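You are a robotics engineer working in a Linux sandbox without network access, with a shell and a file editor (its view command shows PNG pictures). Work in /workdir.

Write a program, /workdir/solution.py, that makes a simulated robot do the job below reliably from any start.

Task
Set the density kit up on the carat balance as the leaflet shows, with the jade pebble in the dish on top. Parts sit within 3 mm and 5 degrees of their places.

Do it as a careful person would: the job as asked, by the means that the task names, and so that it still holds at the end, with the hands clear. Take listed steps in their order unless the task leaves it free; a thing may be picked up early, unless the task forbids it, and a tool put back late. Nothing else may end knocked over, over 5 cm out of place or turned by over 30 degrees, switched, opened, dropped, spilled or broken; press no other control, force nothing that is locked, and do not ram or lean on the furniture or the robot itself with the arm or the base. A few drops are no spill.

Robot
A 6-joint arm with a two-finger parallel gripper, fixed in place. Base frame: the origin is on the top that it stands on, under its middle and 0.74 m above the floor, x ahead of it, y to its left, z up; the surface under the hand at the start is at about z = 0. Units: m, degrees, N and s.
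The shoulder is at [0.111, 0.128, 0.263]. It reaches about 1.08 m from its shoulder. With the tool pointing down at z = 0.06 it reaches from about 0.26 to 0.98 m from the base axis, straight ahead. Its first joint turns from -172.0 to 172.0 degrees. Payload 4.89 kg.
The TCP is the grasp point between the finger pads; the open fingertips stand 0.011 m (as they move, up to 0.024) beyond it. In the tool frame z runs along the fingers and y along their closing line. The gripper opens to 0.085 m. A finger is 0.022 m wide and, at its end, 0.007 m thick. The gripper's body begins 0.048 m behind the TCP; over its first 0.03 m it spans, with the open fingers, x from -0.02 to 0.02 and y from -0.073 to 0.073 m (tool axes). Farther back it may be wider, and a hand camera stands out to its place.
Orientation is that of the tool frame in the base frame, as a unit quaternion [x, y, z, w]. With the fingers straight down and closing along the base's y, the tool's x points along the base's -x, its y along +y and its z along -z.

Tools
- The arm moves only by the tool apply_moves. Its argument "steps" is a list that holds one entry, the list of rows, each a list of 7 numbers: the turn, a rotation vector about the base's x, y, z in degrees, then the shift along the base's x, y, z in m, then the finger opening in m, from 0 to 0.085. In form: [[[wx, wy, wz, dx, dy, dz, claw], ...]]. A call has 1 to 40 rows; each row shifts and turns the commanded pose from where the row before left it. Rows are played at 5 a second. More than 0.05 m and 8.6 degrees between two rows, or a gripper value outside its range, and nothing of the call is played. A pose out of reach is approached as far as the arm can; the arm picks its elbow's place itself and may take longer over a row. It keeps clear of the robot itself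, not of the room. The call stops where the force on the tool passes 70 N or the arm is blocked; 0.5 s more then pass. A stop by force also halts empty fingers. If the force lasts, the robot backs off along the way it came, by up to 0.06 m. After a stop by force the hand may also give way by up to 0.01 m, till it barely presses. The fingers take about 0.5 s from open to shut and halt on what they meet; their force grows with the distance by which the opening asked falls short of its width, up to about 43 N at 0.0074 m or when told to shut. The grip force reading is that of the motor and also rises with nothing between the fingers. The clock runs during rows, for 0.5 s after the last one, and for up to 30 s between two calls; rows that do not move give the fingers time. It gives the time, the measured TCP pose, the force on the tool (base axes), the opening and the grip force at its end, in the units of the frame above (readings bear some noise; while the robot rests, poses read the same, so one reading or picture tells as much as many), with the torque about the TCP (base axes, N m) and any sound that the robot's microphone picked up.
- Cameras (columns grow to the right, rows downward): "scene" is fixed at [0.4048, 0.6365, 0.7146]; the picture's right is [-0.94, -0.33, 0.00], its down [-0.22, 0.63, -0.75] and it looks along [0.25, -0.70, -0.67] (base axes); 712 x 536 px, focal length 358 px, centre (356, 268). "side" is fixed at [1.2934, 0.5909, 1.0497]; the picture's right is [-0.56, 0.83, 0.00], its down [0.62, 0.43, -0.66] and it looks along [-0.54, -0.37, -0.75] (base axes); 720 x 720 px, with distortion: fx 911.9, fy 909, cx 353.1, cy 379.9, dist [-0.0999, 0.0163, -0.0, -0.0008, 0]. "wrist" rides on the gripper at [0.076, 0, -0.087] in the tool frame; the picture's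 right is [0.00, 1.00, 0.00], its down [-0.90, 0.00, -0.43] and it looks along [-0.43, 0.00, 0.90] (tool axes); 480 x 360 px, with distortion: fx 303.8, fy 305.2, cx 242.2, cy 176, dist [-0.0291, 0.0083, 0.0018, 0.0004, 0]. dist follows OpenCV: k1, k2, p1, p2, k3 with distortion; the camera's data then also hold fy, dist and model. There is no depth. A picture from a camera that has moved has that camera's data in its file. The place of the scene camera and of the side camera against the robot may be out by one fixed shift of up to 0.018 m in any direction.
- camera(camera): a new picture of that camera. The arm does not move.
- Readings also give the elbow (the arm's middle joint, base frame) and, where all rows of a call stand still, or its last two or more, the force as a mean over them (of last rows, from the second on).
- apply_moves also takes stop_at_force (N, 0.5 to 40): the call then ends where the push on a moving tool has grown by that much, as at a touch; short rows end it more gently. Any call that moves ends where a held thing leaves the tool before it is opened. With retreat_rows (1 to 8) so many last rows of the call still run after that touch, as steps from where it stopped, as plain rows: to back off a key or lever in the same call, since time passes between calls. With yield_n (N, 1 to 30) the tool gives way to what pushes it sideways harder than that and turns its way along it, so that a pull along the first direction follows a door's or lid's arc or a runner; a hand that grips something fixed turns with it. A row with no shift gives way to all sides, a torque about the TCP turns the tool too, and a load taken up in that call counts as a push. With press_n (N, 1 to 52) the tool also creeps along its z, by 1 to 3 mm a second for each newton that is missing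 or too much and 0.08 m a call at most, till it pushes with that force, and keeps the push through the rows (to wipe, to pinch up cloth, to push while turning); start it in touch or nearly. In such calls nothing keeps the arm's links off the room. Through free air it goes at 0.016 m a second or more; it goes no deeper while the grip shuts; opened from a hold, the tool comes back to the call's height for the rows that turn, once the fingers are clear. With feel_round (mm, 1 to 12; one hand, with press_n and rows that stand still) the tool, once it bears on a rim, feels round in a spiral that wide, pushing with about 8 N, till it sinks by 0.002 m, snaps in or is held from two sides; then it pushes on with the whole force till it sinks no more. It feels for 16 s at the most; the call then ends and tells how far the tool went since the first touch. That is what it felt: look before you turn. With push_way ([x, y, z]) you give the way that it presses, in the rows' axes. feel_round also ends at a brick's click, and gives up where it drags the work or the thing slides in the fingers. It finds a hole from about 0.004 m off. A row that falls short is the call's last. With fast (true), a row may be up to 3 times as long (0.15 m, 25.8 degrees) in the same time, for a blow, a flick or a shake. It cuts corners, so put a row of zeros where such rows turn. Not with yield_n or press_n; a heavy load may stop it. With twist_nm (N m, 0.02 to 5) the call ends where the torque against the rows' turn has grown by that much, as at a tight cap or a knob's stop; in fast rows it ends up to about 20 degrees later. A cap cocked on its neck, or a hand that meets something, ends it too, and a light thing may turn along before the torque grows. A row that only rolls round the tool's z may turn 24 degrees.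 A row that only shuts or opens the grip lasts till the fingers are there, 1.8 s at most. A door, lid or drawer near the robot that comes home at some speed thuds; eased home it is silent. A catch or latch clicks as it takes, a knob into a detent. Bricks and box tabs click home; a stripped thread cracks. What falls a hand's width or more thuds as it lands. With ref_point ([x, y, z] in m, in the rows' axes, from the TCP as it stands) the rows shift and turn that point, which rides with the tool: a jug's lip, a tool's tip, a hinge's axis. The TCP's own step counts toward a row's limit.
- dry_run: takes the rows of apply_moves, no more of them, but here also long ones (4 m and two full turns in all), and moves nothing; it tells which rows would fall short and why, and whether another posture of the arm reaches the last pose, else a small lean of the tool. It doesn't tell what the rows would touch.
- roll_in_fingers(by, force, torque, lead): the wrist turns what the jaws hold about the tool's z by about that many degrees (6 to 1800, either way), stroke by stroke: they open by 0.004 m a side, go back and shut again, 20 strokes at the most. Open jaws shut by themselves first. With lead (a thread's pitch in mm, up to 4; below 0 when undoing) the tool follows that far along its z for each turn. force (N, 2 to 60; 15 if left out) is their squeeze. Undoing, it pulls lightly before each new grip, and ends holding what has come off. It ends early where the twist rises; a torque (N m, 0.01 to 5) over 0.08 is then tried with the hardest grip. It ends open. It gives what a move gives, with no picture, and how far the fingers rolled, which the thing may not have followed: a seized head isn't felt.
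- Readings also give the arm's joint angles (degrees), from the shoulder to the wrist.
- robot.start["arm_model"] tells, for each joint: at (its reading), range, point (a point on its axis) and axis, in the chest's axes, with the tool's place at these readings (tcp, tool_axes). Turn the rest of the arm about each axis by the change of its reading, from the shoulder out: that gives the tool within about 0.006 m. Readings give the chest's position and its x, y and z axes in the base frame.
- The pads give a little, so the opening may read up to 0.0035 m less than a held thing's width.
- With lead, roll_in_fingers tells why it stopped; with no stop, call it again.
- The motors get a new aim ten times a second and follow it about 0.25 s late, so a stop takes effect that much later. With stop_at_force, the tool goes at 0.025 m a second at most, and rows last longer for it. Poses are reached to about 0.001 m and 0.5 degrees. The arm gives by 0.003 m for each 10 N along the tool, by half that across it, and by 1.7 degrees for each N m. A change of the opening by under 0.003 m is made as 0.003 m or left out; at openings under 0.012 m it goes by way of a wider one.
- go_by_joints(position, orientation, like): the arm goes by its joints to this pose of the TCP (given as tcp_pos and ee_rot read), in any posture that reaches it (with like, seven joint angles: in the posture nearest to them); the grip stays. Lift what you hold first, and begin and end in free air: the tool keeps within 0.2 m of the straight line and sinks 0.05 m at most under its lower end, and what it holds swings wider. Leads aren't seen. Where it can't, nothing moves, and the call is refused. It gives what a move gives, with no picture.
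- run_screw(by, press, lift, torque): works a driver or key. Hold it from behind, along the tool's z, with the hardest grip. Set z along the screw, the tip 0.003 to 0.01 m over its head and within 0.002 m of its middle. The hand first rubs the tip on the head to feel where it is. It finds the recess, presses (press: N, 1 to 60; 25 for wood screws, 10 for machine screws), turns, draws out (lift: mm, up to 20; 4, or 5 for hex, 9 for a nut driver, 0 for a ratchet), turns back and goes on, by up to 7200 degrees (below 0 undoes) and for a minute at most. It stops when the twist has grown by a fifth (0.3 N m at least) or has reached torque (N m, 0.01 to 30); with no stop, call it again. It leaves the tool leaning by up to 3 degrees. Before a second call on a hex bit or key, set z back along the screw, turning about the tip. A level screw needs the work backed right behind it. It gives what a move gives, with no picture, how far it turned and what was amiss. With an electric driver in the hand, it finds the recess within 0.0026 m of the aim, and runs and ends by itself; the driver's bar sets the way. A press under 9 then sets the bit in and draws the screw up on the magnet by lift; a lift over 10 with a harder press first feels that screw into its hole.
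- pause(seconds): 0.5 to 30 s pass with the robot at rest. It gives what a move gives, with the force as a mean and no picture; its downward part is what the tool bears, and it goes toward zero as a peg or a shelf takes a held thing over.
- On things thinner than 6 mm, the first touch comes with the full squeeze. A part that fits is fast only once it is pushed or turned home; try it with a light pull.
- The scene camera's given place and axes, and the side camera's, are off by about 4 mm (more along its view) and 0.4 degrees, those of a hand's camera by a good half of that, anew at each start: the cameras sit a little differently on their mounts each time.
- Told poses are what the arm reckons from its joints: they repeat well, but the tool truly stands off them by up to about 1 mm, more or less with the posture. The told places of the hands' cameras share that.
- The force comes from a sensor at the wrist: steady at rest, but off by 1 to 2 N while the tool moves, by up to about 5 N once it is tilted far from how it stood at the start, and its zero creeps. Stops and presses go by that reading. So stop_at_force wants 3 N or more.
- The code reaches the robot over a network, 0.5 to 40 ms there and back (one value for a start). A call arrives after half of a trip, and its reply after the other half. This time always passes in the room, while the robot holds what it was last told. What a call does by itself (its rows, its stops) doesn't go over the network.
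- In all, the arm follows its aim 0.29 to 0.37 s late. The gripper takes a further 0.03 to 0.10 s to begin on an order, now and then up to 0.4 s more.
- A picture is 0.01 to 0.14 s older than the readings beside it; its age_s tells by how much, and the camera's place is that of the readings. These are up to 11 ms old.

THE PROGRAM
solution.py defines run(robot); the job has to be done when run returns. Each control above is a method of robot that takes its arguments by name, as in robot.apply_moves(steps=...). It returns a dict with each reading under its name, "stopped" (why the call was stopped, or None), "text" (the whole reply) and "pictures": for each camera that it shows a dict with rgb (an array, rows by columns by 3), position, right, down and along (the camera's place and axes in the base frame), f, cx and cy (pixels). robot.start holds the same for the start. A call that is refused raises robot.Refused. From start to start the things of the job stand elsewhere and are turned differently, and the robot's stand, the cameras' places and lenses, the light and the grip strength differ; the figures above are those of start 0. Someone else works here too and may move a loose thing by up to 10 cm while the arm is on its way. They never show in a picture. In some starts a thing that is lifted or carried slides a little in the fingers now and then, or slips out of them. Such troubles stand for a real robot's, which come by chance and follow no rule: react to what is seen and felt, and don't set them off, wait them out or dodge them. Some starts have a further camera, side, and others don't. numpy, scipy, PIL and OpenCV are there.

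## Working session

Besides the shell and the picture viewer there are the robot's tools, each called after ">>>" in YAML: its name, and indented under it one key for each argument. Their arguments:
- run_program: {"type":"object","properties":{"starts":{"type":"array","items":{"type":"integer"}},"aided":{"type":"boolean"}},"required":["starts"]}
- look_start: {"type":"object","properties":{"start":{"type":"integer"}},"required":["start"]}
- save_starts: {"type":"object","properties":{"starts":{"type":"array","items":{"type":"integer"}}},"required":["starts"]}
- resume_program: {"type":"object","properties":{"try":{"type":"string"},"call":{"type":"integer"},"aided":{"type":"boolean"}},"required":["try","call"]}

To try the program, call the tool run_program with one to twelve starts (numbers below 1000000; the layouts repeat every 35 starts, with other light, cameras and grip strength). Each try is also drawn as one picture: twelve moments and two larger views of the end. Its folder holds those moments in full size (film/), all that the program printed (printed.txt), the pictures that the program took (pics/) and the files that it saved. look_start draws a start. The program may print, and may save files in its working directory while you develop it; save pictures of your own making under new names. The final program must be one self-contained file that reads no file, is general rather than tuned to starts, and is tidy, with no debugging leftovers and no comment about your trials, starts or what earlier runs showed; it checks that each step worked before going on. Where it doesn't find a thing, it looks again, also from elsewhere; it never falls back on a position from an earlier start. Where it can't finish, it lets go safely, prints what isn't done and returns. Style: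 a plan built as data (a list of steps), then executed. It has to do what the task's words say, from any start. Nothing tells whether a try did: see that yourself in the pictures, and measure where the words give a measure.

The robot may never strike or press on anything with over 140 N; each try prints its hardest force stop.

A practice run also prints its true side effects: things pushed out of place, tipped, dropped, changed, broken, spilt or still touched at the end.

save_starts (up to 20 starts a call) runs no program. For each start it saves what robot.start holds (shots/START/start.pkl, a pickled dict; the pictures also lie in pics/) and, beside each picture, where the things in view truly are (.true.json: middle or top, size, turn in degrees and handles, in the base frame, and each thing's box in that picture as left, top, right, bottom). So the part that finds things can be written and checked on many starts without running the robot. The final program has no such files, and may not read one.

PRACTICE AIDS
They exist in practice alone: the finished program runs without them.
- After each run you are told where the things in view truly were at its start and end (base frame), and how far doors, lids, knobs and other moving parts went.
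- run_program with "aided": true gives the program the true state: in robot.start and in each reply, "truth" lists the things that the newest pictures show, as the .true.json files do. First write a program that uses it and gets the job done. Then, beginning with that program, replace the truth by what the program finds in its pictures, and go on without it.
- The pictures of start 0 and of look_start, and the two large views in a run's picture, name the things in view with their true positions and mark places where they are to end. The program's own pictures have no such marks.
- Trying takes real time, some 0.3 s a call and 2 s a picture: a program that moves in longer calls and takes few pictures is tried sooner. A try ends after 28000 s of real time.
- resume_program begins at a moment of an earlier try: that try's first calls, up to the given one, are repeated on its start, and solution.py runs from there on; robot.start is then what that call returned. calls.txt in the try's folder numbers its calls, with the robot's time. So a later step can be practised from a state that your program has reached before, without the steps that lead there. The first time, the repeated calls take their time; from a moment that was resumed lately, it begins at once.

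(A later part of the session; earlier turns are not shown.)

```bash
cd /workdir && cat src/f_rig.py src/g_plan.py src/h_find.py
```

```text
# ---------------------------------------------------------------- moving and looking

TABLE = box(span(2), span(2), (-0.1, 0))
TRAVEL, CARRY, NEAR, CREEP = 0.04, 0.025, 0.005, 0.0006
MARGIN = 0.022


def told_pose(reply):
    return pose(reply['tcp_pos'], Rotation.from_quat(reply['ee_rot']).as_rotvec())


def apart(A, B):
    """The distance and the angle between two poses."""
    return np.linalg.norm(A[:3, 3] - B[:3, 3]), np.linalg.norm(rotvec(A[:3, :3] @ B[:3, :3].T))


def heights(balls, T):
    """The lowest and the highest point of the balls at pose T."""
    z = carry(T, balls[:, :3])[:, 2]
    return (z - balls[:, 3]).min(), (z + balls[:, 3]).max()


class Rig:
    """The robot, with what it knows of the things round it. Speeds are in metres a row."""

    def __init__(self, robot):
        self.robot, self.arm = robot, Arm(robot.start)
        self.tool, self.width, self.claw = told_pose(robot.start), robot.start['gripper_width'], OPEN
        self.told_mount = inverse(self.tool) @ camera_pose(robot.start['pictures']['wrist'])
        self.mount = self.told_mount.copy()
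        self.room, self.unseen, self.places, self.seated = list(STAND), [], {}, []
        self.held, self.in_hand, self.stopped = None, np.eye(4), None

    def things(self, without=(), opaque=False):
        return [solid for name, T in self.places.items() if name not in without
                for solid in placed(SHAPES[name].blockers if opaque else SHAPES[name].solids, T)]

    def solids(self, without=()):
        return self.room + self.unseen + self.things(without)

    def roof(self):
        """The height of the tallest loose thing. The hand travels above it, as such things may get moved."""
        loose = {FRAME, REST} - {self.held, *self.seated}
        return max(heights(SHAPES[name].balls, np.eye(4))[1] for name in loose)

    def obstacles(self):
        return Solids([box(span(2), span(2), (-0.1, self.roof()))] + self.solids())

    def blockers(self, without=()):
        load = placed(SHAPES[self.held].blockers, self.tool @ self.in_hand) if self.held not in (None, *without) else []
        return Solids(STAND + load + self.things(without, opaque=True))

    def balls(self):
        hand = hand_balls(np.clip(self.width, 0, OPEN))
        return np.vstack([hand, moved_balls(SHAPES[self.held].balls, self.in_hand)]) if self.held else hand

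    def play(self, poses, rest=2, **options):
        """Sends one row a pose, then rows that stand still. True if nothing stopped them."""
        chain = [self.tool]
        for T in poses:
            chain += line(chain[-1], T, 0.048, 8.4 * DEG)[1:]
        rows = [[*rotvec(B[:3, :3] @ A[:3, :3].T) / DEG, *(B[:3, 3] - A[:3, 3]), self.claw] for A, B in zip(chain, chain[1:])]
        rows += [[0] * 6 + [self.claw]] * rest
        for part in np.array_split(np.array(rows, float), 1 + (len(rows) - 1) // 40):
            reply = self.robot.apply_moves(steps=[part.tolist()], **options)
            self.tool, self.width, self.stopped = told_pose(reply), reply['gripper_width'], reply['stopped']
            self.note('reply', part, reply)
            if self.stopped:
                return False
        return True

    def follow(self, path, speed, **options):
        if not self.play(timed(path, speed), **options) or apart(self.tool, path[-1])[0] > 0.008:
            raise Trouble(f'the arm stopped short of its aim ({self.stopped})')

    def move(self, B, speed=NEAR, **options):
        self.follow(line(self.tool, B), speed, **options)

    def settle(self, B, point=(0, 0, 0), tries=8):
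        """Brings the tool to B more closely than one move does; this point of the tool counts most."""
        for attempt in range(tries):
            error = carry(B, point) - carry(self.tool, point)
            turned = apart(self.tool, B)[1] > (0.3 + 0.1 * attempt) * DEG
            if np.linalg.norm(error * (1, 1, 0.3)) < (0.4 + 0.05 * attempt) * MM and not turned:
                break
            goal = B if turned else shifted(self.tool, error)
            self.play([between(self.tool, goal, share) for share in (0.5, 1)])

    def grip(self, opening):
        self.claw = float(np.clip(opening, 0, OPEN))
        self.play([], rest=5)

    def raised(self, T, rise):
        """The tool pose that much above T, or as far above it as the arm reaches."""
        column = np.array([shifted(T, UP * h) for h in np.linspace(0, max(rise, 0), 20)])
        return column[np.logical_and.accumulate(self.arm.solve(column[1:])[1]).sum()]

    def overhead(self, T, rise=0.0):
        """The tool pose from which to travel: above T by this rise at least, and clear of the roof."""
        return self.raised(T, max(rise, self.roof() + MARGIN + 0.002 - heights(self.balls(), T)[0]))

    def ascend(self, B):
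        if B[2, 3] > self.tool[2, 3] + 0.003:
            self.move(B, CARRY / 2 if self.held else CARRY)

    def way(self, B):
        """The lowest path to B that keeps the margin from the obstacles, but for its two ends; else None."""
        A, balls, solids = self.tool, self.balls(), self.obstacles()
        ends = self.arm.clearance([A, B], balls, solids)
        lowest = min(self.arm.wrist(A)[2], self.arm.wrist(B)[2])
        for inner, height in itertools.product((0.0, 0.4), [None, *np.arange(lowest, 0.85, 0.02)]):
            path = line(A, B) if height is None else self.arm.route(A, B, height, inner)
            stack = np.array(path)
            wanted = np.minimum.reduce([np.full(len(path), MARGIN)] + [
                gap - MM + 0.1 * np.linalg.norm(stack[:, :3, 3] - end[:3, 3], axis=1) for gap, end in zip(ends, (A, B))])
            roll = self.arm.solve(stack)[0][:, [0, 5]]
            if len(path) > 1 and np.abs(np.diff(roll, axis=0)).max() < 30 * DEG and all(
                    (self.arm.clearance(stack[first::4], balls, solids) >= wanted[first::4]).all()
                    for first in (2, 0, 1, 3) if first < len(path)):
                return path
        return None

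    def travel(self, B):
        """Takes the tool to B over everything in between. False if there is no free way."""
        self.ascend(self.overhead(self.tool))
        path = self.way(B)
        if path is not None:
            self.follow(path, CARRY if self.held else TRAVEL)
        return path is not None

    def go(self, B):
        if not self.travel(B):
            raise Trouble('no free way was found for the arm')

    def look(self):
        picture = self.robot.camera(camera='wrist')['pictures']['wrist']
        self.tool[:3, :3] = (camera_pose(picture) @ inverse(self.told_mount))[:3, :3]
        view = View(picture, self.tool.copy(), self.mount, np.clip(self.width, 0, OPEN))
        view.cover(np.c_[self.arm.solve(self.tool[None])[3][0], np.full(5, 0.075)])
        return view

    def look_round(self, points, distance, count, without=(), taken=()):
        """Views of the points from so many sides, clear of the things in between and unlike those taken."""
        points = np.atleast_2d(points)
        target = points.mean(0)
        gaze = self.mount[:3, :3] @ unit(np.array([0, -0.08, 1]))
        poses = []
        for yaw, pitch, far in itertools.product(np.arange(12) * 30 * DEG, (0, 15 * DEG, -15 * DEG), (1, 1.25, 1.45, 1.7)):
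            T = tool_pose((0, 0, 0), yaw, pitch)
            poses.append((shifted(T, target - T[:3, :3] @ (far * distance * gaze + self.mount[:3, 3])), far, pitch))
        stack = np.array([T for T, _, _ in poses])
        eyes = (stack @ self.mount)[:, :3, 3]
        blockers, rolls = self.blockers(without), self.arm.solve(stack)[0][:, 5]
        merit = np.array([-3 * blockers.hide(eye, points).mean() - 1.5 * (far - 1) - 0.5 * abs(pitch)
                          for eye, (_, far, pitch) in zip(eyes, poses)])
        merit[self.arm.clearance(stack, self.balls(), self.obstacles()) < 0.02] = -np.inf
        views = []
        while len(views) < count and np.isfinite(merit).any():
            unlike = [np.linalg.norm(unit(eyes - target) - unit(view.eye - target), axis=1) for view in (*taken, *views)]
            turn = np.abs(rolls - self.arm.solve(self.tool[None])[0][0, 5])
            best = np.argmax(merit - 0.15 * turn + 2 * np.min([np.full(len(eyes), 0.6), *unlike], 0))
            merit[best] = -np.inf
            if self.travel(stack[best]):
                views.append(self.look())
        return views

    def note(self, *what):
        pass


# ---------------------------------------------------------------- the plan

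@dataclass(frozen=True)
class Site:
    """A place where a part can be gripped, in its own frame.

    across is the heading of the closing line, bite how far the fingertips pass the point.
    """
    point: tuple
    across: float
    width: float
    bite: float
    cost: float = 0.0


@dataclass(frozen=True)
class Step:
    """Puts a part onto another, with its origin at this height on the other's axis.

    entry is how far above its seat the part meets its pins, slots or rim, and meets at what height of its own.
    squeeze is how far the jaws are told to close beyond its width, drop from how high it is let go.
    """
    words: str
    part: str
    onto: str
    height: float
    entry: float
    sites: list
    meets: float = 0.0
    squeeze: float = 0.008
    drop: float = 0.0006


def all_round(height, width, bite, cost=lambda across: 0.0):
    return [Site((0, 0, height), across, width, bite, cost(across)) for across in np.arange(12) * PI / 12]


PLAN = [
    Step("the frame onto the pan's pins", FRAME, BALANCE, PAN_TOP, 0.013,
         [Site((s * 0.0538, 0, 0.112), 0, 0.0078, 0.014) for s in SIDES]
         + [Site((s * 0.0538, 0, z), 0, 0.0078, 0.004, 1 + 10 * z) for s in SIDES for z in (0.05, 0.08, 0.112)]
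         + [Site((s * 0.0538, 0, 0.112), PI / 2, 0.0134, 0.014, 0.6) for s in SIDES]),
    Step('the bridge into the two slots', BRIDGE, BALANCE, PLATE_TOP, 0.006,
         [Site((0, s * 0.035, 0.026), 0, 0.0576, bite, cost) for s in SIDES for bite, cost in ((0.011, 0), (0.005, 1))]),
    Step("the cup into the bridge's ring", CUP, BRIDGE, 0.031, 0.005, all_round(0.057, 0.051, 0.013), squeeze=0.003),
    Step("the hanger onto the frame's pins", HANGER, FRAME, 0.0426, 0.014,
         [Site((x, 0, 0.093), PI / 2, 0.018, 0.009, 20 * abs(x)) for x in (0, -0.02, 0.02, -0.036, 0.036, -0.052, 0.052)]
         + [Site((0, 0, z), 0, 0.006, 0.006, cost) for z, cost in ((0.068, 1.0), (0.059, 1.5))]
         + [Site((0, 0, 0.0042), 0, 0.032, 0.004, 2.0)], meets=BAR_UNDER),
    Step("the dish onto the hanger's pin", DISH, HANGER, BAR_TOP, 0.008,
         all_round(0.017, 0.0458, 0.009) + all_round(0, 0.026, 0.006, lambda across: 0.5)),
    Step('the pebble into the dish', PEBBLE, DISH, DISH_FLOOR, 0.0,
         all_round(0.009, 0.024, 0.005, lambda across: abs(np.cos(across))), squeeze=0.012, drop=0.008),
]


@dataclass
class Grip:
    """The tool's pose on a part, in the part's frame, and the jaws' opening before and on it."""
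    pose: np.ndarray
    width: float
    opening: float
    cost: float

    def hand(self):
        """Balls that cover the hand with the jaws open, and its fingers when they are on the part."""
        shut = hand_balls(self.width)
        return np.vstack([hand_balls(self.opening), shut[shut[:, 2] > -0.02]])


def grips_on(step, T):
    """The grips that the part's sites offer as it stands or lies at pose T."""
    for site, side, pitch, room in itertools.product(step.sites, (0, PI), np.arange(-60, 61, 15) * DEG, (0.026, 0.012)):
        closing = T[:3, :3] @ (np.cos(site.across + side), np.sin(site.across + side), 0)
        if abs(closing[2]) > 0.2:
            continue
        heading = np.arctan2(closing[1], closing[0]) - PI / 2
        tool = flat(*carry(T, site.point), heading) @ pose(turn=(np.arcsin(closing[2]), 0, 0)) @ tool_pose((0, 0, 0), 0, pitch)
        toward_corner = max(0.011 - site.bite, 0) * np.clip(pitch / (30 * DEG), -1, 1)
        tool = tool @ pose((toward_corner, 0, site.bite - fingertip(site.width)))
        hides_seat = carry(inverse(tool) @ T, SHAPES[step.part].middle)[0] > 0.025
        cost = site.cost + 0.4 * (room < 0.02) + 1.0 * hides_seat
        yield Grip(inverse(T) @ tool, site.width, min(site.width + room, OPEN), cost)


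# ---------------------------------------------------------------- finding the things

FOUND = 0.45
SEATED = np.array([0.003, 0.003, 0.003, 2 * DEG, 2 * DEG, 3 * DEG])


def misfit(name, T, seat):
    """How far the part at T is from this seat, sideways, in height and in angle; turns that leave it alike don't count."""
    shape, error = SHAPES[name], inverse(seat) @ T
    shift = carry(error, shape.middle) - shape.middle
    turn = abs(wrap(yaw_of(error) * 2 * PI / shape.period)) * shape.period / (2 * PI) if shape.period else 0.0
    return np.hypot(*shift[:2]), abs(shift[2]), max(turn, tilt_of(error))


def slack_at(T):
    return RESTING if tilt_of(T) < 1.5 * DEG and abs(T[2, 3]) < 0.002 else LOOSE


class Finder(Rig):
    """Keeps track of where the things are. bench is the pose that the table's things are laid out from."""

    def __init__(self, robot):
        super().__init__(robot)
        self.bench, self.lost = np.eye(4), set()

    def find_balance(self):
        """Spots the balance in the scene camera, and makes sure of it with the hand camera."""
        pictures = self.robot.start['pictures']
        for attempt in range(3):
            score, T = spot_balance(View(pictures['scene']))[0]
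            if score > 0.33 or attempt == 2:
                break
            self.move(self.arm.drawn_in(self.tool, 0.4 - 0.05 * attempt, 0.1), TRAVEL)
            pictures = self.robot.camera(camera='scene')['pictures']
        self.ascend(self.raised(self.tool, 0.33 - self.tool[2, 3]))
        self.unseen = [box(span(2), span(2), (0, 0.27))]
        views = self.look_round(carry(T, (0, 0.02, 0.05)), 0.42, 3)
        shape = SHAPES[BALANCE]
        sweep = Sweep(views, flat(*T[:2, 3], 0, yaw_of(T)), span(0.25), span(0.25), 0.005)
        guesses = [guess for turn in (0, PI) for guess in sweep.best(shape, 2, yaws=turn + np.arange(-3, 3.1, 1.5) * DEG)]
        T = max((fit(shape, guess, views) for guess in guesses), key=lambda found: found.merit).pose
        found = fit(shape, T, views, reaches=(6, 6, 4, 3, 2, 1.5, 1.5), mount=self.mount)
        if found.merit < 0.5:
            raise Unable("the balance isn't to be seen")
        self.bench = self.places[BALANCE] = found.pose
        self.room.append(box(span(2), (-1, -0.41), (0, 2), self.bench))
        return views

    def look_over_table(self, taken, spots=(-0.3, 0.3), depth=0.03, count=3):
        spots = sorted((carry(self.bench, (u, depth, 0.03)) for u in spots), key=lambda p: np.linalg.norm(p - self.tool[:3, 3]))
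        return [view for spot in spots for view in self.look_round(spot, 0.42, count, taken=taken)]

    def table_sweep(self, views):
        return Sweep(views, self.bench, span(0.6), (-0.33, 0.28), 0.005)

    def seek(self, name, *sweeps):
        """Searches the sweeps for a thing, and notes its place if it is there."""
        yaws = np.arange(-24, 25, 1.2) * DEG if name == LEAFLET else None
        others, avoid = self.blockers([name]), Solids(STAND + self.things([name]))
        found = max((search(name, sweep, others, avoid, yaws) for sweep in sweeps), key=lambda found: found.merit)
        self.note('seek', name, found)
        if found.merit >= FOUND:
            self.places[name] = found.pose
        return found.merit >= FOUND

    def survey(self):
        """Finds every thing on the table from above, and sets the hand camera's mount right on the balance."""
        views = self.find_balance()
        self.unseen = [box(span(2), (-0.41, -0.05), (0, 0.27), self.bench), box(span(2), (-0.05, 0.3), (0, 0.16), self.bench)]
        views += self.look_over_table([])
        self.places[BALANCE] = fit(SHAPES[BALANCE], self.bench, views, reaches=(4, 3, 2, 1.5, 1.5), mount=self.mount).pose
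        missing = [LEAFLET, REST, BRIDGE, HANGER, FRAME, PEBBLE, DISH, CUP]
        for depth in (0.15, -0.1, None):
            sweep = self.table_sweep(views)
            missing = [name for name in missing if not self.seek(name, sweep)]
            if not missing or depth is None:
                break
            views += self.look_over_table(views, (-0.35, 0, 0.35), depth, 2)
        self.unseen = [] if LEAFLET in self.places else self.unseen[:1]
        close = self.look_round(carry(self.bench, (0, 0, PAN_TOP)), 0.2, 4, [BALANCE])
        found = fit(SHAPES[BALANCE], self.places[BALANCE], close + views[:3], reaches=(6, 4, 3, 2, 1.5, 1.5, 1.5),
                    others=self.blockers([BALANCE]), mount=self.mount)
        self.note('calibrate', BALANCE, found)
        self.places[BALANCE] = found.pose
        self.refresh(views)

    def refresh(self, views, without=()):
        """Fits the loose things in these views anew, and marks those as lost that are no longer where they were."""
        for name, T in list(self.places.items()):
            if name in (BALANCE, *without, *self.seated):
                continue
            found = measure(name, T, views, slack_at(T), self.blockers([name]))
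            if found.merit > 0.55 and found.seen > 1:
                self.places[name] = found.pose
            elif found.seen > 0.6 and found.support * min(1.0, found.tinted + 0.4) < 0.38:
                self.note('gone', name, found)
                self.lost.add(name)

    def look_at(self, name, count=2):
        points = carry(self.places[name], SHAPES[name].marks[::5, :3])
        return self.look_round(points, 0.2 + 0.4 * np.ptp(points[:, 2]), count, [name])

    def find_again(self, name):
        """Looks for a thing that isn't where it was: round that place first, then all over the table."""
        def top(views):
            return Sweep(views, self.places[BALANCE] @ flat(z=PLATE_TOP), span(0.15), span(0.15), 0.004)

        self.lost.discard(name)
        if name in self.places:
            centre = carry(self.places[name], SHAPES[name].middle) * (1, 1, 0)
            views = self.look_round(centre + 0.03 * UP, 0.38, 4, [name])
            near = Sweep(views, shifted(self.bench, centre - self.bench[:3, 3]), span(0.26), span(0.26), 0.004)
            if self.seek(name, near, top(views)):
                return True
        views = []
        for depth in (0.03, 0.15, -0.1):
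            views += self.look_over_table(views, (-0.33, 0, 0.33), depth, 2)
            if self.seek(name, self.table_sweep(views), top(views)):
                return True
        return False

    def locate(self, name):
        """Measures a part that isn't seated from close by, and finds the things again that have gone from their places."""
        for attempt in range(3):
            if (attempt or name in self.lost or name not in self.places) and not self.find_again(name):
                break
            views = self.look_at(name, 2 if slack_at(self.places[name]) is RESTING else 4)
            T, others = self.places[name], self.blockers([name])
            found = measure(name, T, views, slack_at(T), others, reaches=(10, 6, 4, 3, 2, 1.5, 1.5))
            if found.merit < FOUND and T[2, 3] > 0.03:
                found = grope(name, around(T, span(0.006), span(0.006), (0, 0.007, 0.014)), views, LOOSE, others)
            self.note('locate', name, found)
            if found.merit >= FOUND:
                self.places[name] = found.pose
                self.refresh(views, [name])
                for other in sorted(self.lost):
                    self.find_again(other)
                return
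        raise Unable(f"the {name} isn't to be seen")

    def confirm(self, name):
        """Makes sure in a new picture that the part and its neighbours are still in their places. Returns its pose."""
        T, views = self.places[name], [self.look()]
        found = measure(name, T, views, slack_at(T) * (0.2, 0.2, 0.02, 0.1, 0.1, 0.2), self.blockers([name]))
        self.note('hover', name, found)
        if found.seen > 0.15 and (found.support < 0.42 or misfit(name, found.pose, T)[0] > 0.004):
            self.lost.add(name)
        self.refresh(views, [name])
        if self.lost:
            raise Trouble(f"the {' and the '.join(sorted(self.lost))} can't be seen in the same place any more")
        return T if name == PEBBLE else found.pose

    def on_seat(self, step, T):
        sideways, height, angle = misfit(step.part, T, self.places[step.onto] @ flat(z=step.height))
        if step.part == PEBBLE:
            return sideways < 0.012 and height < 0.005
        return sideways < 0.0026 and height < 0.0025 and angle < 4 * DEG

    def is_seated(self, step, views):
        """Whether the views show the part on its seat; None if they show too little of it."""
        name = step.part
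        found = measure(name, self.places[name], views, SEATED, self.blockers([name]))
        self.note('seated', name, found, (misfit(name, found.pose, self.places[step.onto] @ flat(z=step.height)) / np.array([MM, MM, DEG])).round(1))
        if found.merit < FOUND:
            return None if found.seen < 0.3 else False
        self.places[name] = found.pose
        return self.on_seat(step, found.pose)
```

```bash
cd /workdir && cat src/i_pick.py src/j_job.py src/x_debug.py
```

```text
# ---------------------------------------------------------------- choosing a grip

def backed(tool):
    """The tool pose drawn back along the fingers."""
    return tool @ pose((0, 0, -0.04))


def way_in(name, T, tool):
    """Tool poses from above the part at T down to this one; the last stretch runs along the fingers."""
    back = backed(tool)
    top = shifted(back, UP * max(heights(SHAPES[name].balls, T)[1] + 0.04 - back[2, 3], 0.005))
    return line(top, back) + line(back, tool)[1:]


def stopovers(name, T):
    """The ways to lay the part down that bring it nearer to upright than it is at T, the nearest first."""
    shape = SHAPES[name]
    return sorted((lie for lie in shape.lies + shape.tips if tilt_of(lie) < tilt_of(T) - 15 * DEG), key=tilt_of)


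def as_it_lies(name, T):
    return SHAPES[name].laid(T) if tilt_of(T) > 15 * DEG else np.eye(4)


class Picker(Finder):
    """Chooses grips and places that leave room for the hand and the arm."""

    def rise(self, name, T):
        """How far the part at T has to go up to be above the things near it."""
        near = np.vstack([moved_balls(SHAPES[other].balls, P) for other, P in self.places.items() if other not in (name, LEAFLET)])
        near = near[np.linalg.norm(near[:, :2] - carry(T, SHAPES[name].middle)[:2], axis=1) < 0.16]
        return max((near[:, 2] + near[:, 3]).max(initial=0) + 0.02 - heights(SHAPES[name].balls, T)[0], 0.03)

    def grip_cost(self, name, T, grip, solids):
        """What speaks against this grip on the part at T, on the way in and straight up with it; inf if it can't be had."""
        tool = T @ grip.pose
        lean = np.arccos(np.clip(-tool[2, 2], -1, 1))
        if lean > 66 * DEG or abs(tool[2, 1]) > 0.3 or heights(grip.hand, tool)[0] < 0.001:
            return np.inf
        way, rise = way_in(name, T, tool)[::-2], UP * self.rise(name, T)
        poses = way + line(tool, shifted(tool, rise), 0.015) + line(way[-1], shifted(backed(tool), 0.5 * rise), 0.015)
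        joints, fine, links, _ = self.arm.solve(np.array(poses))
        if not fine.all() or heights(links[0], np.eye(4))[0] < 0.015:
            return np.inf
        hand = np.vstack([moved_balls(hand_balls(grip.opening), inverse(T) @ step) for step in way])
        gap = self.arm.clearance(poses, grip.hand, solids).min()
        if min(gap, SHAPES[name].gap(hand)) < 0.0015:
            return np.inf
        stretch = max(0.0, 1 - joints[:, 2].min() / (35 * DEG))
        roll = max(0.0, np.abs(joints[:, 5]).max() / PI - 0.8)
        return (lean / (25 * DEG)) ** 2 + 1.5 * max(0.0, 1 - gap / 0.015) + 2 * stretch + roll

    def grips(self, step, T):
        """The grips that can be had on the part at T, as pairs (cost, grip), the best first."""
        name, solids = step.part, Solids(self.solids([step.part]))
        picks = [(grip.cost + self.grip_cost(name, T, grip, solids), grip) for grip in grips_on(step, T)
                 if SHAPES[name].gap(moved_balls(hand_balls(grip.width + 0.004), grip.pose)) > -0.0015]
        return sorted((pair for pair in picks if np.isfinite(pair[0])), key=lambda pair: pair[0])

    def choose(self, name, T, grips, targets):
        """The best of the grips on the part at T that also serves at one of the targets, with that target; else None."""
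        solids = Solids(self.solids([name]))
        best, choice = np.inf, None
        for cost, grip in grips:
            twist = flat(yaw=0 if SHAPES[name].period else -np.arctan2(grip.pose[1, 1], grip.pose[0, 1]))
            rolls = self.arm.solve(np.array([T] + [target @ twist for target in targets]) @ grip.pose)[0][:, 5]
            for target, roll in zip(targets, rolls[1:]):
                total = cost + 0.1 * abs(roll - rolls[0])
                total += self.grip_cost(name, target @ twist, grip, solids) if total < best else 0
                if total < best:
                    best, choice = total, (grip, target @ twist)
        return choice

    def seats(self, step):
        """The poses in which the part may be let go over its seat."""
        turns = np.arange(0, 2 * PI - 1e-6, SHAPES[step.part].period or 15 * DEG)
        return [self.places[step.onto] @ flat(z=step.height + step.drop, yaw=turn) for turn in turns]

    def free_spots(self, name, near, lie):
        """Poses in which to set a part down, lying as given: clear of the rest, in easy reach and near this point."""
        grid = np.array([(u, v, 0.02) for u in np.arange(-0.42, 0.43, 0.03) for v in np.arange(-0.12, 0.16, 0.03)])
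        grid = carry(self.bench, grid)
        plate, half, _ = STAND[0]
        room = Solids([(plate, half + 0.1 * UP, False)] + self.things([name])).distance(grid)
        strain = np.maximum(np.abs(np.linalg.norm(grid[:, :2], axis=1) - 0.57) - 0.2, 0)
        worth = np.minimum(room, 0.11) - 0.05 * np.linalg.norm((grid - near)[:, :2], axis=1) - 0.3 * strain
        need = np.linalg.norm(carry(lie, SHAPES[name].edges[:, :3])[:, :2], axis=1).max() + 0.015
        spots = []
        for index in np.argsort(-worth):
            if room[index] > max(need, 0.06) and len(spots) < 5 and all(np.linalg.norm(grid[index] - s) > 0.08 for s in spots):
                spots.append(grid[index])
        lies = [lie] if tilt_of(lie) < 0.01 else [lie, SHAPES[name].laid(lie @ flat(yaw=PI))]
        return [flat(*spot[:2], 0, turn) @ one for spot in spots for one in lies for turn in np.arange(12) * PI / 6]

    def next_move(self, step, T, ahead=True):
        """The grip for the part at T, the pose to take it to, and whether that is its seat; None if no grip serves.

        A stop on the table is chosen, looking one move ahead, so that the part can be brought on from there.
        """
        name, grips = step.part, self.grips(step, T)
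        choice = self.choose(name, T, grips, self.seats(step))
        if choice:
            return *choice, True
        for lie in stopovers(name, T) + [as_it_lies(name, T)] * ahead:
            spots, choices = self.free_spots(name, T[:3, 3], lie), []
            while len(choices) < 8 and (choice := self.choose(name, T, grips, spots)):
                if not ahead or self.next_move(step, choice[1], ahead=False):
                    return *choice, False
                choices.append(choice)
                spots = [spot for spot in spots if not np.allclose(spot[:3, 2:], choice[1][:3, 2:])]
            if choices:
                return *choices[0], False
        return None


# ---------------------------------------------------------------- doing the job

AS_GRIPPED = np.array([1.5 * MM, 1.0 * MM, 0.1 * MM, 0.2 * DEG, 0.2 * DEG, 1.0 * DEG])
SLID = np.array([0.004, 0.001, 0.004, 1.0 * DEG, 5 * DEG, 1.5 * DEG])
BEARER = np.array([MM, MM, 0.1 * MM, 0.03 * DEG, 0.03 * DEG, 0.3 * DEG])


def next_nudge(misses):
    """The sideways offset from the measured seat that is likeliest to go in, given those that met the rim."""
    grid = np.stack(np.meshgrid(*[np.linspace(-3, 3, 31) * MM] * 2), -1)
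    belief = np.exp(-0.5 * (grid ** 2).sum(2) / (0.9 * MM) ** 2)
    for miss in misses:
        belief *= 1 - 0.75 * np.exp(-(((grid - miss) ** 2).sum(2) / (1.1 * MM) ** 2) ** 2)
    return np.r_[grid.reshape(-1, 2)[np.argmax(ndimage.gaussian_filter(belief, 3))], 0]


class Job(Picker):
    """Moves the parts one by one."""

    def __init__(self, robot):
        super().__init__(robot)
        self.grasp, self.taken_from, self.held_width, self.anchor = None, np.eye(4), 0.0, np.eye(4)

    # ---- taking

    def take(self, step, grip):
        """Grips the part and lifts it clear of its neighbours."""
        name, T = step.part, self.places[step.part]
        way, rise = way_in(name, T, T @ grip.pose), self.rise(name, T)
        self.grip(grip.opening)
        self.go(self.overhead(way[0], rise - (way[0] - way[-1])[2, 3]))
        self.confirm(name)
        self.move(way[0], CARRY)
        T = self.confirm(name)
        way = way_in(name, T, T @ grip.pose)
        self.settle(way[0], tries=1)
        if not self.play(timed(way, NEAR), stop_at_force=5):
            raise Trouble(f'the fingers met something on their way down to the {name}')
        self.settle(T @ grip.pose, tries=2)
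        self.grip(grip.width - step.squeeze)
        self.note('gripped', name, None)
        if not -0.006 < self.width - grip.width < 0.006 or self.width < self.claw + 0.0008:
            self.grip(grip.opening)
            raise Trouble(f"the jaws didn't close on the {name}")
        self.held, self.grasp, self.held_width, self.taken_from = name, grip, self.width, self.places.pop(name)
        self.anchor = inverse(self.tool) @ T
        self.anchor[1, 3] = inverse(grip.pose)[1, 3]
        if name == PEBBLE:
            self.anchor = pose(carry(self.anchor, SHAPES[name].middle)) @ TOOL_DOWN @ flat(
                yaw=yaw_of(TOOL_DOWN @ self.anchor)) @ pose(-SHAPES[name].middle)
        self.in_hand = self.anchor
        start = self.tool.copy()
        self.move(shifted(start, UP * 0.015), NEAR / 2)
        self.ascend(self.overhead(start, rise))
        self.check_hand()

    def holding(self):
        return self.width > max(self.held_width - 0.004, self.claw + 0.0008)

    def check_hand(self):
        """Makes sure that the part is still in the fingers, and measures how it sits there. Returns the view."""
        if not self.holding():
            raise Trouble(f'the {self.held} is no longer in the fingers')
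        view = self.look()
        if self.held != PEBBLE:
            self.measure_in_hand(view)
        return view

    def measure_in_hand(self, view):
        """The anchor is how the part was gripped. It moves only where the picture clearly shows that the part has slid."""
        name, near = self.held, copy.copy(view)
        near.tool = np.eye(4)
        others = Solids(placed(self.things(opaque=True), inverse(view.tool)))
        found = measure(name, self.anchor, [near], AS_GRIPPED, others)
        self.note('in hand', name, found)
        if found.support < 0.76:
            slides = np.arange(-0.012, 0.0121, 0.004)
            slid = grope(name, around(self.anchor, slides, (0,), slides + 0.002, np.arange(-12, 13, 6) * DEG), [near], SLID, others)
            self.note('in hand?', name, slid)
            if slid.support > max(found.support + 0.12, 0.52) and slid.merit > found.merit:
                found, self.anchor = slid, slid.pose
                self.note('event', name, 'slid')
        if found.support > 0.4:
            self.in_hand = found.pose

    # ---- putting

    def bring(self, place):
        """Moves the held part straight to this pose, if the hand has room there."""
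        goal = place @ inverse(self.in_hand)
        if self.arm.clearance(line(self.tool, goal), self.grasp.hand, Solids([TABLE] + self.solids())).min() < -0.002:
            raise Trouble(f'the {self.held} has slid so far that the hand has no room')
        self.move(goal, stop_at_force=8)

    def lower(self, place, force=4):
        """Lowers the held part straight down to the height of this pose. False if it touches before."""
        down = place[2, 3] - (self.tool @ self.in_hand)[2, 3]
        return self.play(timed(line(self.tool, shifted(self.tool, UP * down)), CREEP), stop_at_force=force)

    def aim_at(self, step, target):
        """The target, after the held part and the thing that is to bear it have been measured in one picture."""
        view, T = self.check_hand(), self.places[step.onto]
        found = fit(SHAPES[step.onto], T, [view], BEARER, (4, 3, 2, 1.5, 1.5), self.blockers([step.onto]))
        self.note('target', step.onto, found)
        if found.seen > 0.25 and found.support < 0.3:
            raise Trouble(f"the {step.onto} can't be seen in the same place any more")
        return found.pose @ inverse(T) @ target if found.seen > 0.1 and found.support > 0.45 else target

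    def seat(self, step, target):
        """Lowers the held part onto its seat and lets go; where it meets a rim, tries a little to the side."""
        name, rise, misses = step.part, self.rise(step.part, target), []
        clear, joint = step.entry + 0.003, (0, 0, step.meets)
        self.go(shifted(target, UP * rise) @ inverse(self.in_hand))
        self.aim_at(step, target)
        self.bring(shifted(target, UP * min(rise, step.entry + 0.015)))
        self.check_hand()
        while len(misses) < 10:
            self.bring(shifted(target, UP * clear))
            aim = self.aim_at(step, target)
            self.settle(shifted(aim, next_nudge(misses) + UP * clear) @ inverse(self.in_hand), carry(self.in_hand, joint))
            self.note('aligned', name, aim)
            for force in (4, 6, 6):
                before = self.tool[2, 3]
                home = self.lower(aim, force)
                self.note('lowered', name, aim)
                height = misfit(name, self.tool @ self.in_hand, aim)[1]
                if home or height < 0.0015 or before - self.tool[2, 3] < 0.0007:
                    break
            self.check_hand()
            sideways, height, angle = misfit(name, self.tool @ self.in_hand, aim)
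            if sideways < 0.003 and height < max(0.002, 0.5 * step.entry) and angle < 4 * DEG:
                if name == PEBBLE:
                    self.ease_in(shifted(aim, -UP * step.drop))
                return self.release(shifted(aim, -UP * step.drop))
            self.note('event', name, f'not in: {sideways:.4f} {height:.4f} {angle / DEG:.1f}')
            misses.append((carry(self.tool @ self.in_hand, joint) - carry(aim, joint))[:2])
            self.move(shifted(self.tool, UP * (clear + 0.001 - min(height, step.entry))), NEAR / 2)
        raise Trouble(f"the {name} doesn't go onto its seat")

    def ease_in(self, seat):
        """The fingers don't fit into the dish: they let the pebble down from just above the rim and slide it to the middle."""
        rim = heights(SHAPES[DISH].balls, self.places[DISH])[1]
        if not self.lower(shifted(self.tool @ self.in_hand, UP * (rim + 0.0012 - self.tool[2, 3] + fingertip(self.width))), 3):
            self.move(shifted(self.tool, UP * 0.0015))
        self.grip(self.held_width + 0.005)
        self.grip(self.held_width - 0.005)
        offset = (seat - measure(PEBBLE, seat, [self.look()]).pose)[:3, 3] @ self.tool[:3, 0]
        self.note('eased', PEBBLE, f'{offset:.4f} w{self.width}')
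        if 0.0018 < abs(offset) < 0.01:
            self.move(self.tool @ pose((offset, 0, 0)), 2 * CREEP, stop_at_force=4)
        self.grip(self.width + 0.005)

    def set_down(self, place):
        """Lays the held part on the table and lets go."""
        self.go(self.overhead(place @ inverse(self.in_hand), self.rise(self.held, place)))
        self.check_hand()
        self.bring(shifted(place, UP * 0.012))
        self.check_hand()
        self.settle(shifted(place, UP * 0.008) @ inverse(self.in_hand), tries=2)
        self.lower(shifted(place, UP * -0.002))
        self.release(place)

    def release(self, T):
        name, self.held = self.held, None
        self.places[name] = T
        self.grip(self.grasp.opening)
        way = way_in(name, T, self.tool)
        self.move(backed(self.tool), NEAR * 0.7)
        self.ascend(self.raised(self.tool, (way[0] - self.tool)[2, 3] + 0.01))
        self.grip(OPEN)

    # ---- after a trouble

    def withdraw(self):
        """Takes the tool up till the hand is above all that stands near it, and opens it if it is empty."""
        ends, solids = (backed(self.tool), shifted(self.tool, UP * 0.04)), Solids(self.solids())
        back, up = (self.arm.clearance(line(self.tool, B)[1:], self.balls(), solids).min() for B in ends)
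        if not self.held and back > up + MM and up < 0.01:
            self.move(ends[0])
        near = [heights(SHAPES[name].balls, T)[1] for name, T in self.places.items()
                if name != LEAFLET and np.linalg.norm((T - self.tool)[:2, 3]) < 0.2]
        self.ascend(self.overhead(self.tool, max(near, default=0) + 0.04 - heights(self.balls(), self.tool)[0]))
        if not self.held:
            self.grip(OPEN)

    def free_hand(self):
        """Gets the hand clear, and sets down what it still holds."""
        self.play([], rest=4)
        if self.held and not self.holding():
            self.note('event', self.held, f'slipped {(self.tool @ self.in_hand)[:3, 3].round(3)}')
            self.places[self.held] = flat(*carry(self.tool @ self.in_hand, SHAPES[self.held].middle)[:2])
            self.lost.add(self.held)
            self.held = None
        self.withdraw()
        if self.held:
            self.check_hand()
            name, T = self.held, self.tool @ self.in_hand
            grips = [(0.0, Grip(inverse(self.in_hand), self.grasp.width, self.grasp.opening, 0.0))]
            for lie in [*stopovers(name, self.taken_from), as_it_lies(name, self.taken_from), as_it_lies(name, T)]:
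                choice = self.choose(name, T, grips, self.free_spots(name, self.taken_from[:3, 3], lie))
                if choice:
                    return self.set_down(choice[1])
            raise Unable(f'there is no room to set the {name} down')

    def let_go(self):
        """Ends with an empty hand that is clear of everything."""
        for _ in range(3):
            with contextlib.suppress(Trouble, Unable, self.robot.Refused):
                return self.free_hand()
        with contextlib.suppress(Trouble, self.robot.Refused):
            if self.held:
                self.play(timed(line(self.tool, shifted(self.tool, -UP * heights(self.balls(), self.tool)[0])), NEAR), stop_at_force=4)
                self.release(self.tool @ self.in_hand)

    # ---- the steps

    def move_part(self, step):
        """Takes the part to its seat (True); if no grip serves for that, to a free spot from where one may (False)."""
        name = step.part
        self.locate(name)
        if self.on_seat(step, self.places[name]):
            return True
        move = self.next_move(step, self.places[name])
        if move is None:
            raise Unable(f'there is no room to grip the {name}')
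        grip, target, is_seat = move
        self.note('chosen' if is_seat else 'event', name, grip, '' if is_seat else f'regrasp {tilt_of(target) / DEG:.0f}')
        self.take(step, grip)
        if is_seat:
            self.seat(step, target)
        else:
            self.set_down(target)
        return is_seat

    def review(self, plan):
        """Looks at the parts seated so far from the top down, and strikes off those that aren't on their seats."""
        while self.seated:
            step = plan[len(self.seated) - 1]
            if self.is_seated(step, self.look_at(step.part, 3)) is not False:
                return
            self.note('event', step.part, 'not seated')
            self.seated.pop()

    def carry_out(self, plan):
        tries, troubled = collections.Counter(), False
        while len(self.seated) < len(plan):
            step = plan[len(self.seated)]
            tries[step.part] += 1
            if tries[step.part] > 12:
                raise Unable(f"the {step.part} doesn't get onto its seat")
            try:
                if troubled:
                    self.free_hand()
                    self.review(plan)
                    troubled = False
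                elif self.move_part(step):
                    self.seated.append(step.part)
                    self.review(plan)
            except Trouble as trouble:
                print(f'{trouble}; trying again')
                self.note('trouble', step.part, '')
                troubled = True

    def inspect(self, plan):
        """The steps that a last look from all round doesn't show as done."""
        views = self.look_round(carry(self.places[BALANCE], (0, 0, 0.13)), 0.3, 4, self.seated)
        return [step for step in plan if self.is_seated(step, views) is False]


def run(robot):
    job = Job(robot)
    try:
        job.survey()
        job.carry_out(PLAN)
        undone = job.inspect(PLAN)
    except (Trouble, Unable, robot.Refused) as reason:
        print(f'Stopped: {reason}.')
        undone = PLAN[len(job.seated):]
    job.let_go()
    for step in undone:
        print(f'Not done: put {step.words}.')
    if not undone:
        print('The density kit is set up, with the pebble in the dish.')


import pickle, traceback, time
np.set_printoptions(suppress=True, linewidth=170)
LOG = []
_look = Rig.look
def look(self):
    v = _look(self)
    LOG.append(('view', {k: x for k, x in vars(v).items() if k != 'light'}, self.mount.copy(), dict(self.places), self.held, self.in_hand.copy(), self.width))
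    return v
Rig.look = look
def short(T): return f'{(T[:3,3]*1000).round(1)} y{yaw_of(T)/DEG:.1f} t{tilt_of(T)/DEG:.1f}'
def diff(A, B): return f'd{((A[:3,3]-B[:3,3])*1000).round(1)} r{(rotvec(A[:3,:3]@B[:3,:3].T)/DEG).round(1)}'
CALLS = [0]
def note(self, what, name, x, *more):
    if what == 'reply':
        self.reply = x; CALLS[0] += 1
        n = sum(e[0] == 'view' for e in LOG)
        open('moves.txt', 'a').write(f"{CALLS[0]+n} n{len(name)} d{(name[:,3:6].sum(0)*1000).round(1)} r{name[:,:3].sum(0).round(1)} c{name[-1,6]:.4f} -> {(self.tool[:3,3]*1000).round(1)} w{x['gripper_width']} F{x['force']} {str(x['stopped'])[:40]}\n")
        return
    n = sum(e[0] == 'view' for e in LOG)
    t = f'[{n-1}|{CALLS[0]+n}] {what} {name} '
    if isinstance(x, Fit):
        ref = self.anchor if what[:7] == 'in hand' else self.places.get(name)
        t += f's{x.support:.2f} n{x.seen:.1f} c{x.tinted:.1f} ' + (diff(x.pose, ref) if ref is not None and what not in ('seek','seated') else short(x.pose))
    elif isinstance(x, Grip):
        T = self.places[name] @ x.pose
        t += f'at {(x.pose[:3,3]*1000).round()} w{x.width} o{x.opening:.3f} lean {np.arccos(-T[2,2])/DEG:.0f} cost {x.cost:.1f}'
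    elif what in ('aligned', 'lowered'):
        t += diff(self.tool @ self.in_hand, x) + f" F{self.reply.get('mean force', self.reply['force'])} {str(self.reply['stopped'])[:18]}"
    elif x is None:
        t += f"w{self.width} claw{self.claw:.4f} f{self.reply['gripper_force']} F{self.reply['force']}"
    else: t += str(x)
    if what == 'calibrate':
        X = inverse(MOUNT) @ self.mount; t += f' mount {(X[:3,3]*1000).round(1)} {(rotvec(X)/DEG).round(2)}'
    t += ' '.join(['', *map(str, more)])
    LOG.append(('note', t, x.pose if isinstance(x, (Fit, Grip)) else x))
    open('notes.txt', 'a').write(t + '\n')
    if what in ('gone', 'event') and 'slid' not in t: print(t[:90])
Rig.note = note
_run = run
def run(robot):
    try: _run(robot)
    except Exception: print(traceback.format_exc()[-600:])
    pickle.dump(dict(log=LOG, start={k: v for k, v in robot.start.items() if k != 'pictures'}), open('log.pkl', 'wb'))
```

```bash
cd /workdir && cat dev.py show.py t_seek.py t_pick.py src/x_resume.py src/x_peb.py build.sh; ls runs | tail -15; ls runs/021_start69 runs/021_start69/pics; cat runs/021_start69/printed.txt; cat runs/021_start69/moves.txt
```

```text
import pickle,sys,json,glob,os,time
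for f in sorted(glob.glob('/workdir/src/[a-w]_*.py')): exec(compile(open(f).read(),f,'exec'))
from sheet import sheet
np.set_printoptions(suppress=True,linewidth=170)
def overlay(view,shape,T,others=None,z=3,pad=15,size=None):
    pts,pix,loc,n=project_edges(shape,T,view,unhidden(shape,T,view,others))
    im=cv2.resize(view.rgb[...,::-1],None,fx=z,fy=z,interpolation=cv2.INTER_CUBIC)
    if not len(pix): return im
    for u in pix: cv2.circle(im,(int(round(((u[0]+.5)*z-.5)*8)),int(round(((u[1]+.5)*z-.5)*8))),8,(0,255,255),-1,cv2.LINE_AA,3)
    c=(pix.min(0)+pix.max(0))/2*z; h=((pix.max(0)-pix.min(0)).max()/2+pad)*z
    h=int(h); im=cv2.copyMakeBorder(im,h+9,h+9,h+9,h+9,0); c=c.astype(int)+h+9
    return im[c[1]-h:c[1]+h,c[0]-h:c[0]+h]
def shot_truth(s):
    T={}
    for f in glob.glob(f'/workdir/shots/{s}/pics/*.true.json'):
        for t in json.load(open(f))['things']: T[t['name']]=t
    return T
def bal_true(t): return flat(*t['centre'][:2],0,(t['yaw']-180)*DEG)@flat(0,-.032)

def revive(d,mount=None):
    v=View.__new__(View); v.__dict__.update(d)
    v.light=cv2.GaussianBlur((v.rgb.astype(np.float32)/255)**2.2,(0,0),0.7)
    if mount is not None: v.mount=mount
    return v
def load_survey(s):
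    f=sorted(glob.glob(f'/workdir/runs/*_start{s}/survey.pkl'))[-1]
    d=pickle.load(open(f,'rb')); m=d['views'][0]['mount'].copy()
    d['views']=[revive(v,m) for v in d['views']]; d['scene']=revive(d['scene']); d['mount']=m
    arm=Arm(d['start'])
    for v in d['views']: v.cover(np.c_[arm.solve(v.tool[None])[3][0], np.full(5, 0.075)])
    return d
def bgr(v): return np.ascontiguousarray(v.rgb[...,::-1])
def load_log(run):
    d=pickle.load(open(glob.glob(f'/workdir/runs/{run}*/log.pkl')[0],'rb')); V=[]
    for e in d['log']:
        if e[0]=='view':
            v=revive(e[1],e[2]); v.places,v.held,v.in_hand,v.width=e[3:]; V.append(v)
    return V,d
def full(v,items,z=2):
    im=cv2.resize(bgr(v),None,fx=z,fy=z,interpolation=cv2.INTER_CUBIC)
    for k,(n,T) in enumerate(items):
        oth=Solids([x for m,P in items if m!=n for x in placed(SHAPES[m].blockers,P)])
        pix=project_edges(SHAPES[n],T,v,unhidden(SHAPES[n],T,v,oth))[1]
        for u in pix: cv2.circle(im,(int(round(((u[0]+.5)*z-.5)*8)),int(round(((u[1]+.5)*z-.5)*8))),8,[(0,255,255),(0,0,255),(0,255,0),(255,0,255)][k%4],-1,cv2.LINE_AA,3)
    return im
def scene_of(v,names=None):
    it=[(v.held,v.tool@v.in_hand)] if v.held else []
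    return it+[(n,T) for n,T in v.places.items() if names is None or n in names]
from dev import *
run=sys.argv[1]; V,d=load_log(run); idx=[int(a) for a in sys.argv[2:] if a.lstrip('-').isdigit()]; names=[a for a in sys.argv[2:] if not a.lstrip('-').isdigit()]
ims=[]
for i in idx:
    v=V[i]; nxt=V[min(i+1,len(V)-1)] if i>=0 else v
    it=([(v.held,v.tool@(nxt.in_hand if nxt.held==v.held else v.in_hand))] if v.held else [])+[(n,T) for n,T in v.places.items() if n in names]
    im=full(v,it,2 if len(idx)<=2 else 1) if len(idx)<=2 else cv2.resize(full(v,it,2),(480,360) if len(idx)>4 else (720,540),interpolation=cv2.INTER_AREA)
    cv2.putText(im,str(i),(4,18),0,.6,(255,255,255),2); ims.append(im)
c=2 if len(idx)<=4 else 3
while len(ims)%c: ims.append(ims[0]*0)
cv2.imwrite('v/a.png',np.vstack([np.hstack(ims[i:i+c]) for i in range(0,len(ims),c)]))
from t_pick import *
def survey_of(run):
    V,d=load_log(run); m=V[-1].mount; P=V[-1].places
    for v in V: v.mount=m
    return V[:9],P[BALANCE]
for run in sys.argv[1:]:
    s=int(run.split('start')[1])
    if os.path.exists(f'runs/{run}/log.pkl'): views,B=survey_of(run)
    else:
        d=load_survey(s); views=d['views']; B=fit(SHAPES[BALANCE],bal_true(shot_truth(s)['carat balance']),views).pose
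    j=Job(Fake(s)); j.bench=j.places[BALANCE]=B; sw=j.table_sweep(views); t0=time.time(); o=[]
    j.note=lambda w,n,f:o.append(f'{n[:4]} {f.merit:.2f}'+(f' z{f.pose[2,3]*1000:.0f} t{tilt_of(f.pose)/DEG:.0f}' if slack_at(f.pose) is LOOSE else ''))
    for n in (LEAFLET, REST, BRIDGE, HANGER, FRAME, PEBBLE, DISH, CUP): j.seek(n,sw)
    tr=shot_truth(s); names={FRAME:'weighing frame',BRIDGE:'beaker bridge',CUP:'density cup',HANGER:'basket hanger',DISH:'weighing dish',PEBBLE:'jade pebble'}
    err=[round(1000*np.linalg.norm((carry(j.places[n],SHAPES[n].middle)-tr[t]['centre'])[:2])) if n in j.places and t in tr else None for n,t in names.items()]
    print(s,', '.join(o),err,f'{time.time()-t0:.0f}s',flush=True)
    if HANGER in j.places and os.environ.get('PLAN'):
        j.seated=[FRAME,BRIDGE,CUP]
        for st in PLAN[:3]: j.places[st.part]=j.places[st.onto]@flat(z=st.height)
        plan(j,PLAN[3])
from dev import *
class Fake:
    def __init__(s,k): s.start=pickle.load(open(f'shots/{k}/start.pkl','rb'))
def plan(j,step,n=4):
    t0=time.time(); name=step.part; T=j.places[name]; o=f'{name} tilt {tilt_of(T)/DEG:.0f}'
    for _ in range(n):
        m=j.next_move(step,T)
        if m is None: o+=' NONE'; break
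        g,P,seat=m
        o+=f' |w{g.width} z{g.pose[2,3]:.3f} lean {np.arccos(-(T@g.pose)[2,2])/DEG:.0f}>{np.arccos(-(P@g.pose)[2,2])/DEG:.0f} '+('seat' if seat else f't{tilt_of(P)/DEG:.0f} {P[:2,3].round(2)}')
        if seat: break
        T=P
        if name==DISH and abs(tilt_of(P)/DEG-75)<1: T=flat(*P[:2,3])
    print(o,f'{time.time()-t0:.1f}s',flush=True)
if __name__=='__main__':
    V,d=load_log('014_start13'); j=Job(Fake(13)); j.places=dict(V[62].places); j.bench=j.places[BALANCE]; j.seated=[FRAME,BRIDGE,CUP]
    plan(j,PLAN[3])
    V,d=load_log('014_start1'); j=Job(Fake(1)); base=dict(V[74].places); j.bench=base[BALANCE]; j.places=base; j.seated=[s.part for s in PLAN[:5]]
    plan(j,PLAN[5])
    for k,step in enumerate(PLAN):
        for lie in SHAPES[step.part].lies:
            for yaw in (0.3,1.9):
                j.places={n:T for n,T in base.items() if n in (BALANCE,LEAFLET,REST,*[s.part for s in PLAN[:k]])}
                j.seated=[s.part for s in PLAN[:k]]
                j.places[step.part]=flat(.38,.08,0,yaw)@lie
                plan(j,step)

def restore(robot, run, view):
    d = pickle.load(open(f'/workdir/runs/{run}/log.pkl', 'rb'))
    e = [e for e in d['log'] if e[0] == 'view'][view]
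    s0 = pickle.load(open(f"/workdir/shots/{run.split('start')[1]}/start.pkl", 'rb'))
    now = robot.start
    class R:
        Refused = robot.Refused
        start = s0
        apply_moves = staticmethod(robot.apply_moves); camera = staticmethod(robot.camera)
    j = Job(R)
    j.tool, j.width = told_pose(now), now['gripper_width']
    j.mount[:] = e[2]; j.places = dict(e[3]); j.bench = j.places[BALANCE]; j.held = e[4]; j.in_hand = j.anchor = e[5]
    j.room.append(box(span(2), (-1, -0.41), (0, 2), j.bench))
    j.claw = min(j.width, OPEN)
    return j
def _run(robot):
    run, view = ('015_start14', 84) if robot.start['time'] < 580 else ('015_start13', 93)
    j = restore(robot, run, view); j.seated = [s.part for s in PLAN[:5]]
    j.carry_out(PLAN)
    print(open('notes.txt').read().splitlines()[-1])
#!/bin/bash
cd /workdir/src && cat [a-w]_*.py "$@" > ../solution.py
018_start14
019_start13
020_start14
021_start38
021_start40
021_start44
021_start46
021_start47
021_start52
021_start54
021_start59
021_start62
021_start63
021_start65
021_start69
runs/021_start69:
calls.txt
film
film.png
log.pkl
moves.txt
pics
printed.txt
solution.py

runs/021_start69/pics:
000_scene.json
000_scene.png
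000_side.json
000_side.png
000_wrist.json
000_wrist.png
002_scene.json
002_scene.png
004_scene.json
004_scene.png
007_wrist.json
007_wrist.png
009_wrist.json
009_wrist.png
Stopped: the balance isn't to be seen.
Not done: put the frame onto the pan's pins.
Not done: put the bridge into the two slots.
Not done: put the cup into the bridge's ring.
Not done: put the hanger onto the frame's pins.
Not done: put the dish onto the hanger's pin.
Not done: put the pebble into the dish.
1 n9 d[-117.8   25.6  100. ] r[0. 0. 0.] c0.0850 -> [450.5 -84.2 452.9] w0.0852 F[0.6, 0.2, -0.3] None
2 n8 d[-48.4  10.4 100. ] r[0. 0. 0.] c0.0850 -> [401.9 -74.6 553.1] w0.0852 F[0.3, -0.3, 0.0] None
3 n36 d[-481.4 -657.  -141.2] r[  -5.4    3.1 -240. ] c0.0850 -> [ -79.2 -731.6  411.8] w0.0852 F[0.6, 0.1, -0.3] None
5 n9 d[119.5  53.2  68.1] r[-0.   0.1 30. ] c0.0850 -> [  40.2 -678.5  479.6] w0.0852 F[0.7, 0.1, -0.1] None
7 n4 d[0. 0. 0.] r[0. 0. 0.] c0.0850 -> [  40.1 -678.6  479.6] w0.0852 F[0.6, 0.1, -0.2] None
8 n5 d[0. 0. 0.] r[0. 0. 0.] c0.0850 -> [  40.1 -678.6  479.6] w0.0852 F[0.6, -0.1, -0.2] None
```

```bash
cd /workdir && python -c "
import cv2,numpy as np
p='runs/021_start69/pics/'
ims=[cv2.resize(cv2.imread(p+f),(640,480)) for f in ['000_scene.png','004_scene.png','007_wrist.png','000_side.png']]
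cv2.imwrite('v/a.png',np.vstack([np.hstack(ims[:2]),np.hstack(ims[2:])]))
"; cat runs/021_start69/pics/000_scene.json; cat t_scene.py
```

```text
{"position": [0.404, 0.4828, 0.7198], "right": [-0.9744, -0.2247, 0.0], "down": [-0.0892, 0.3869, -0.9178], "along": [0.2063, -0.8943, -0.397], "f": 285.0, "cx": 356.0, "cy": 268.0, "age_s": 0.038}from dev import *
for s in sorted(int(x) for x in os.listdir('shots')):
    d=pickle.load(open(f'shots/{s}/start.pkl','rb')); tr=shot_truth(s)
    v=View(d['pictures']['scene']); t0=time.time()
    F=spot_balance(v); T=F[0][1]
    e=''
    if 'carat balance' in tr:
        X=inverse(bal_true(tr['carat balance']))@T; e=f'err {np.hypot(*X[:2,3])*1000:.0f} {yaw_of(X)/DEG:.1f}'
    o=[f for f,X in F if np.linalg.norm((inverse(T)@X-np.eye(4))[:3])>.15]
    print(s,'%.2f/%.2f'%(F[0][0],o[0] if o else 0),round(yaw_of(T)/DEG),e,end=' | ',flush=True)
```

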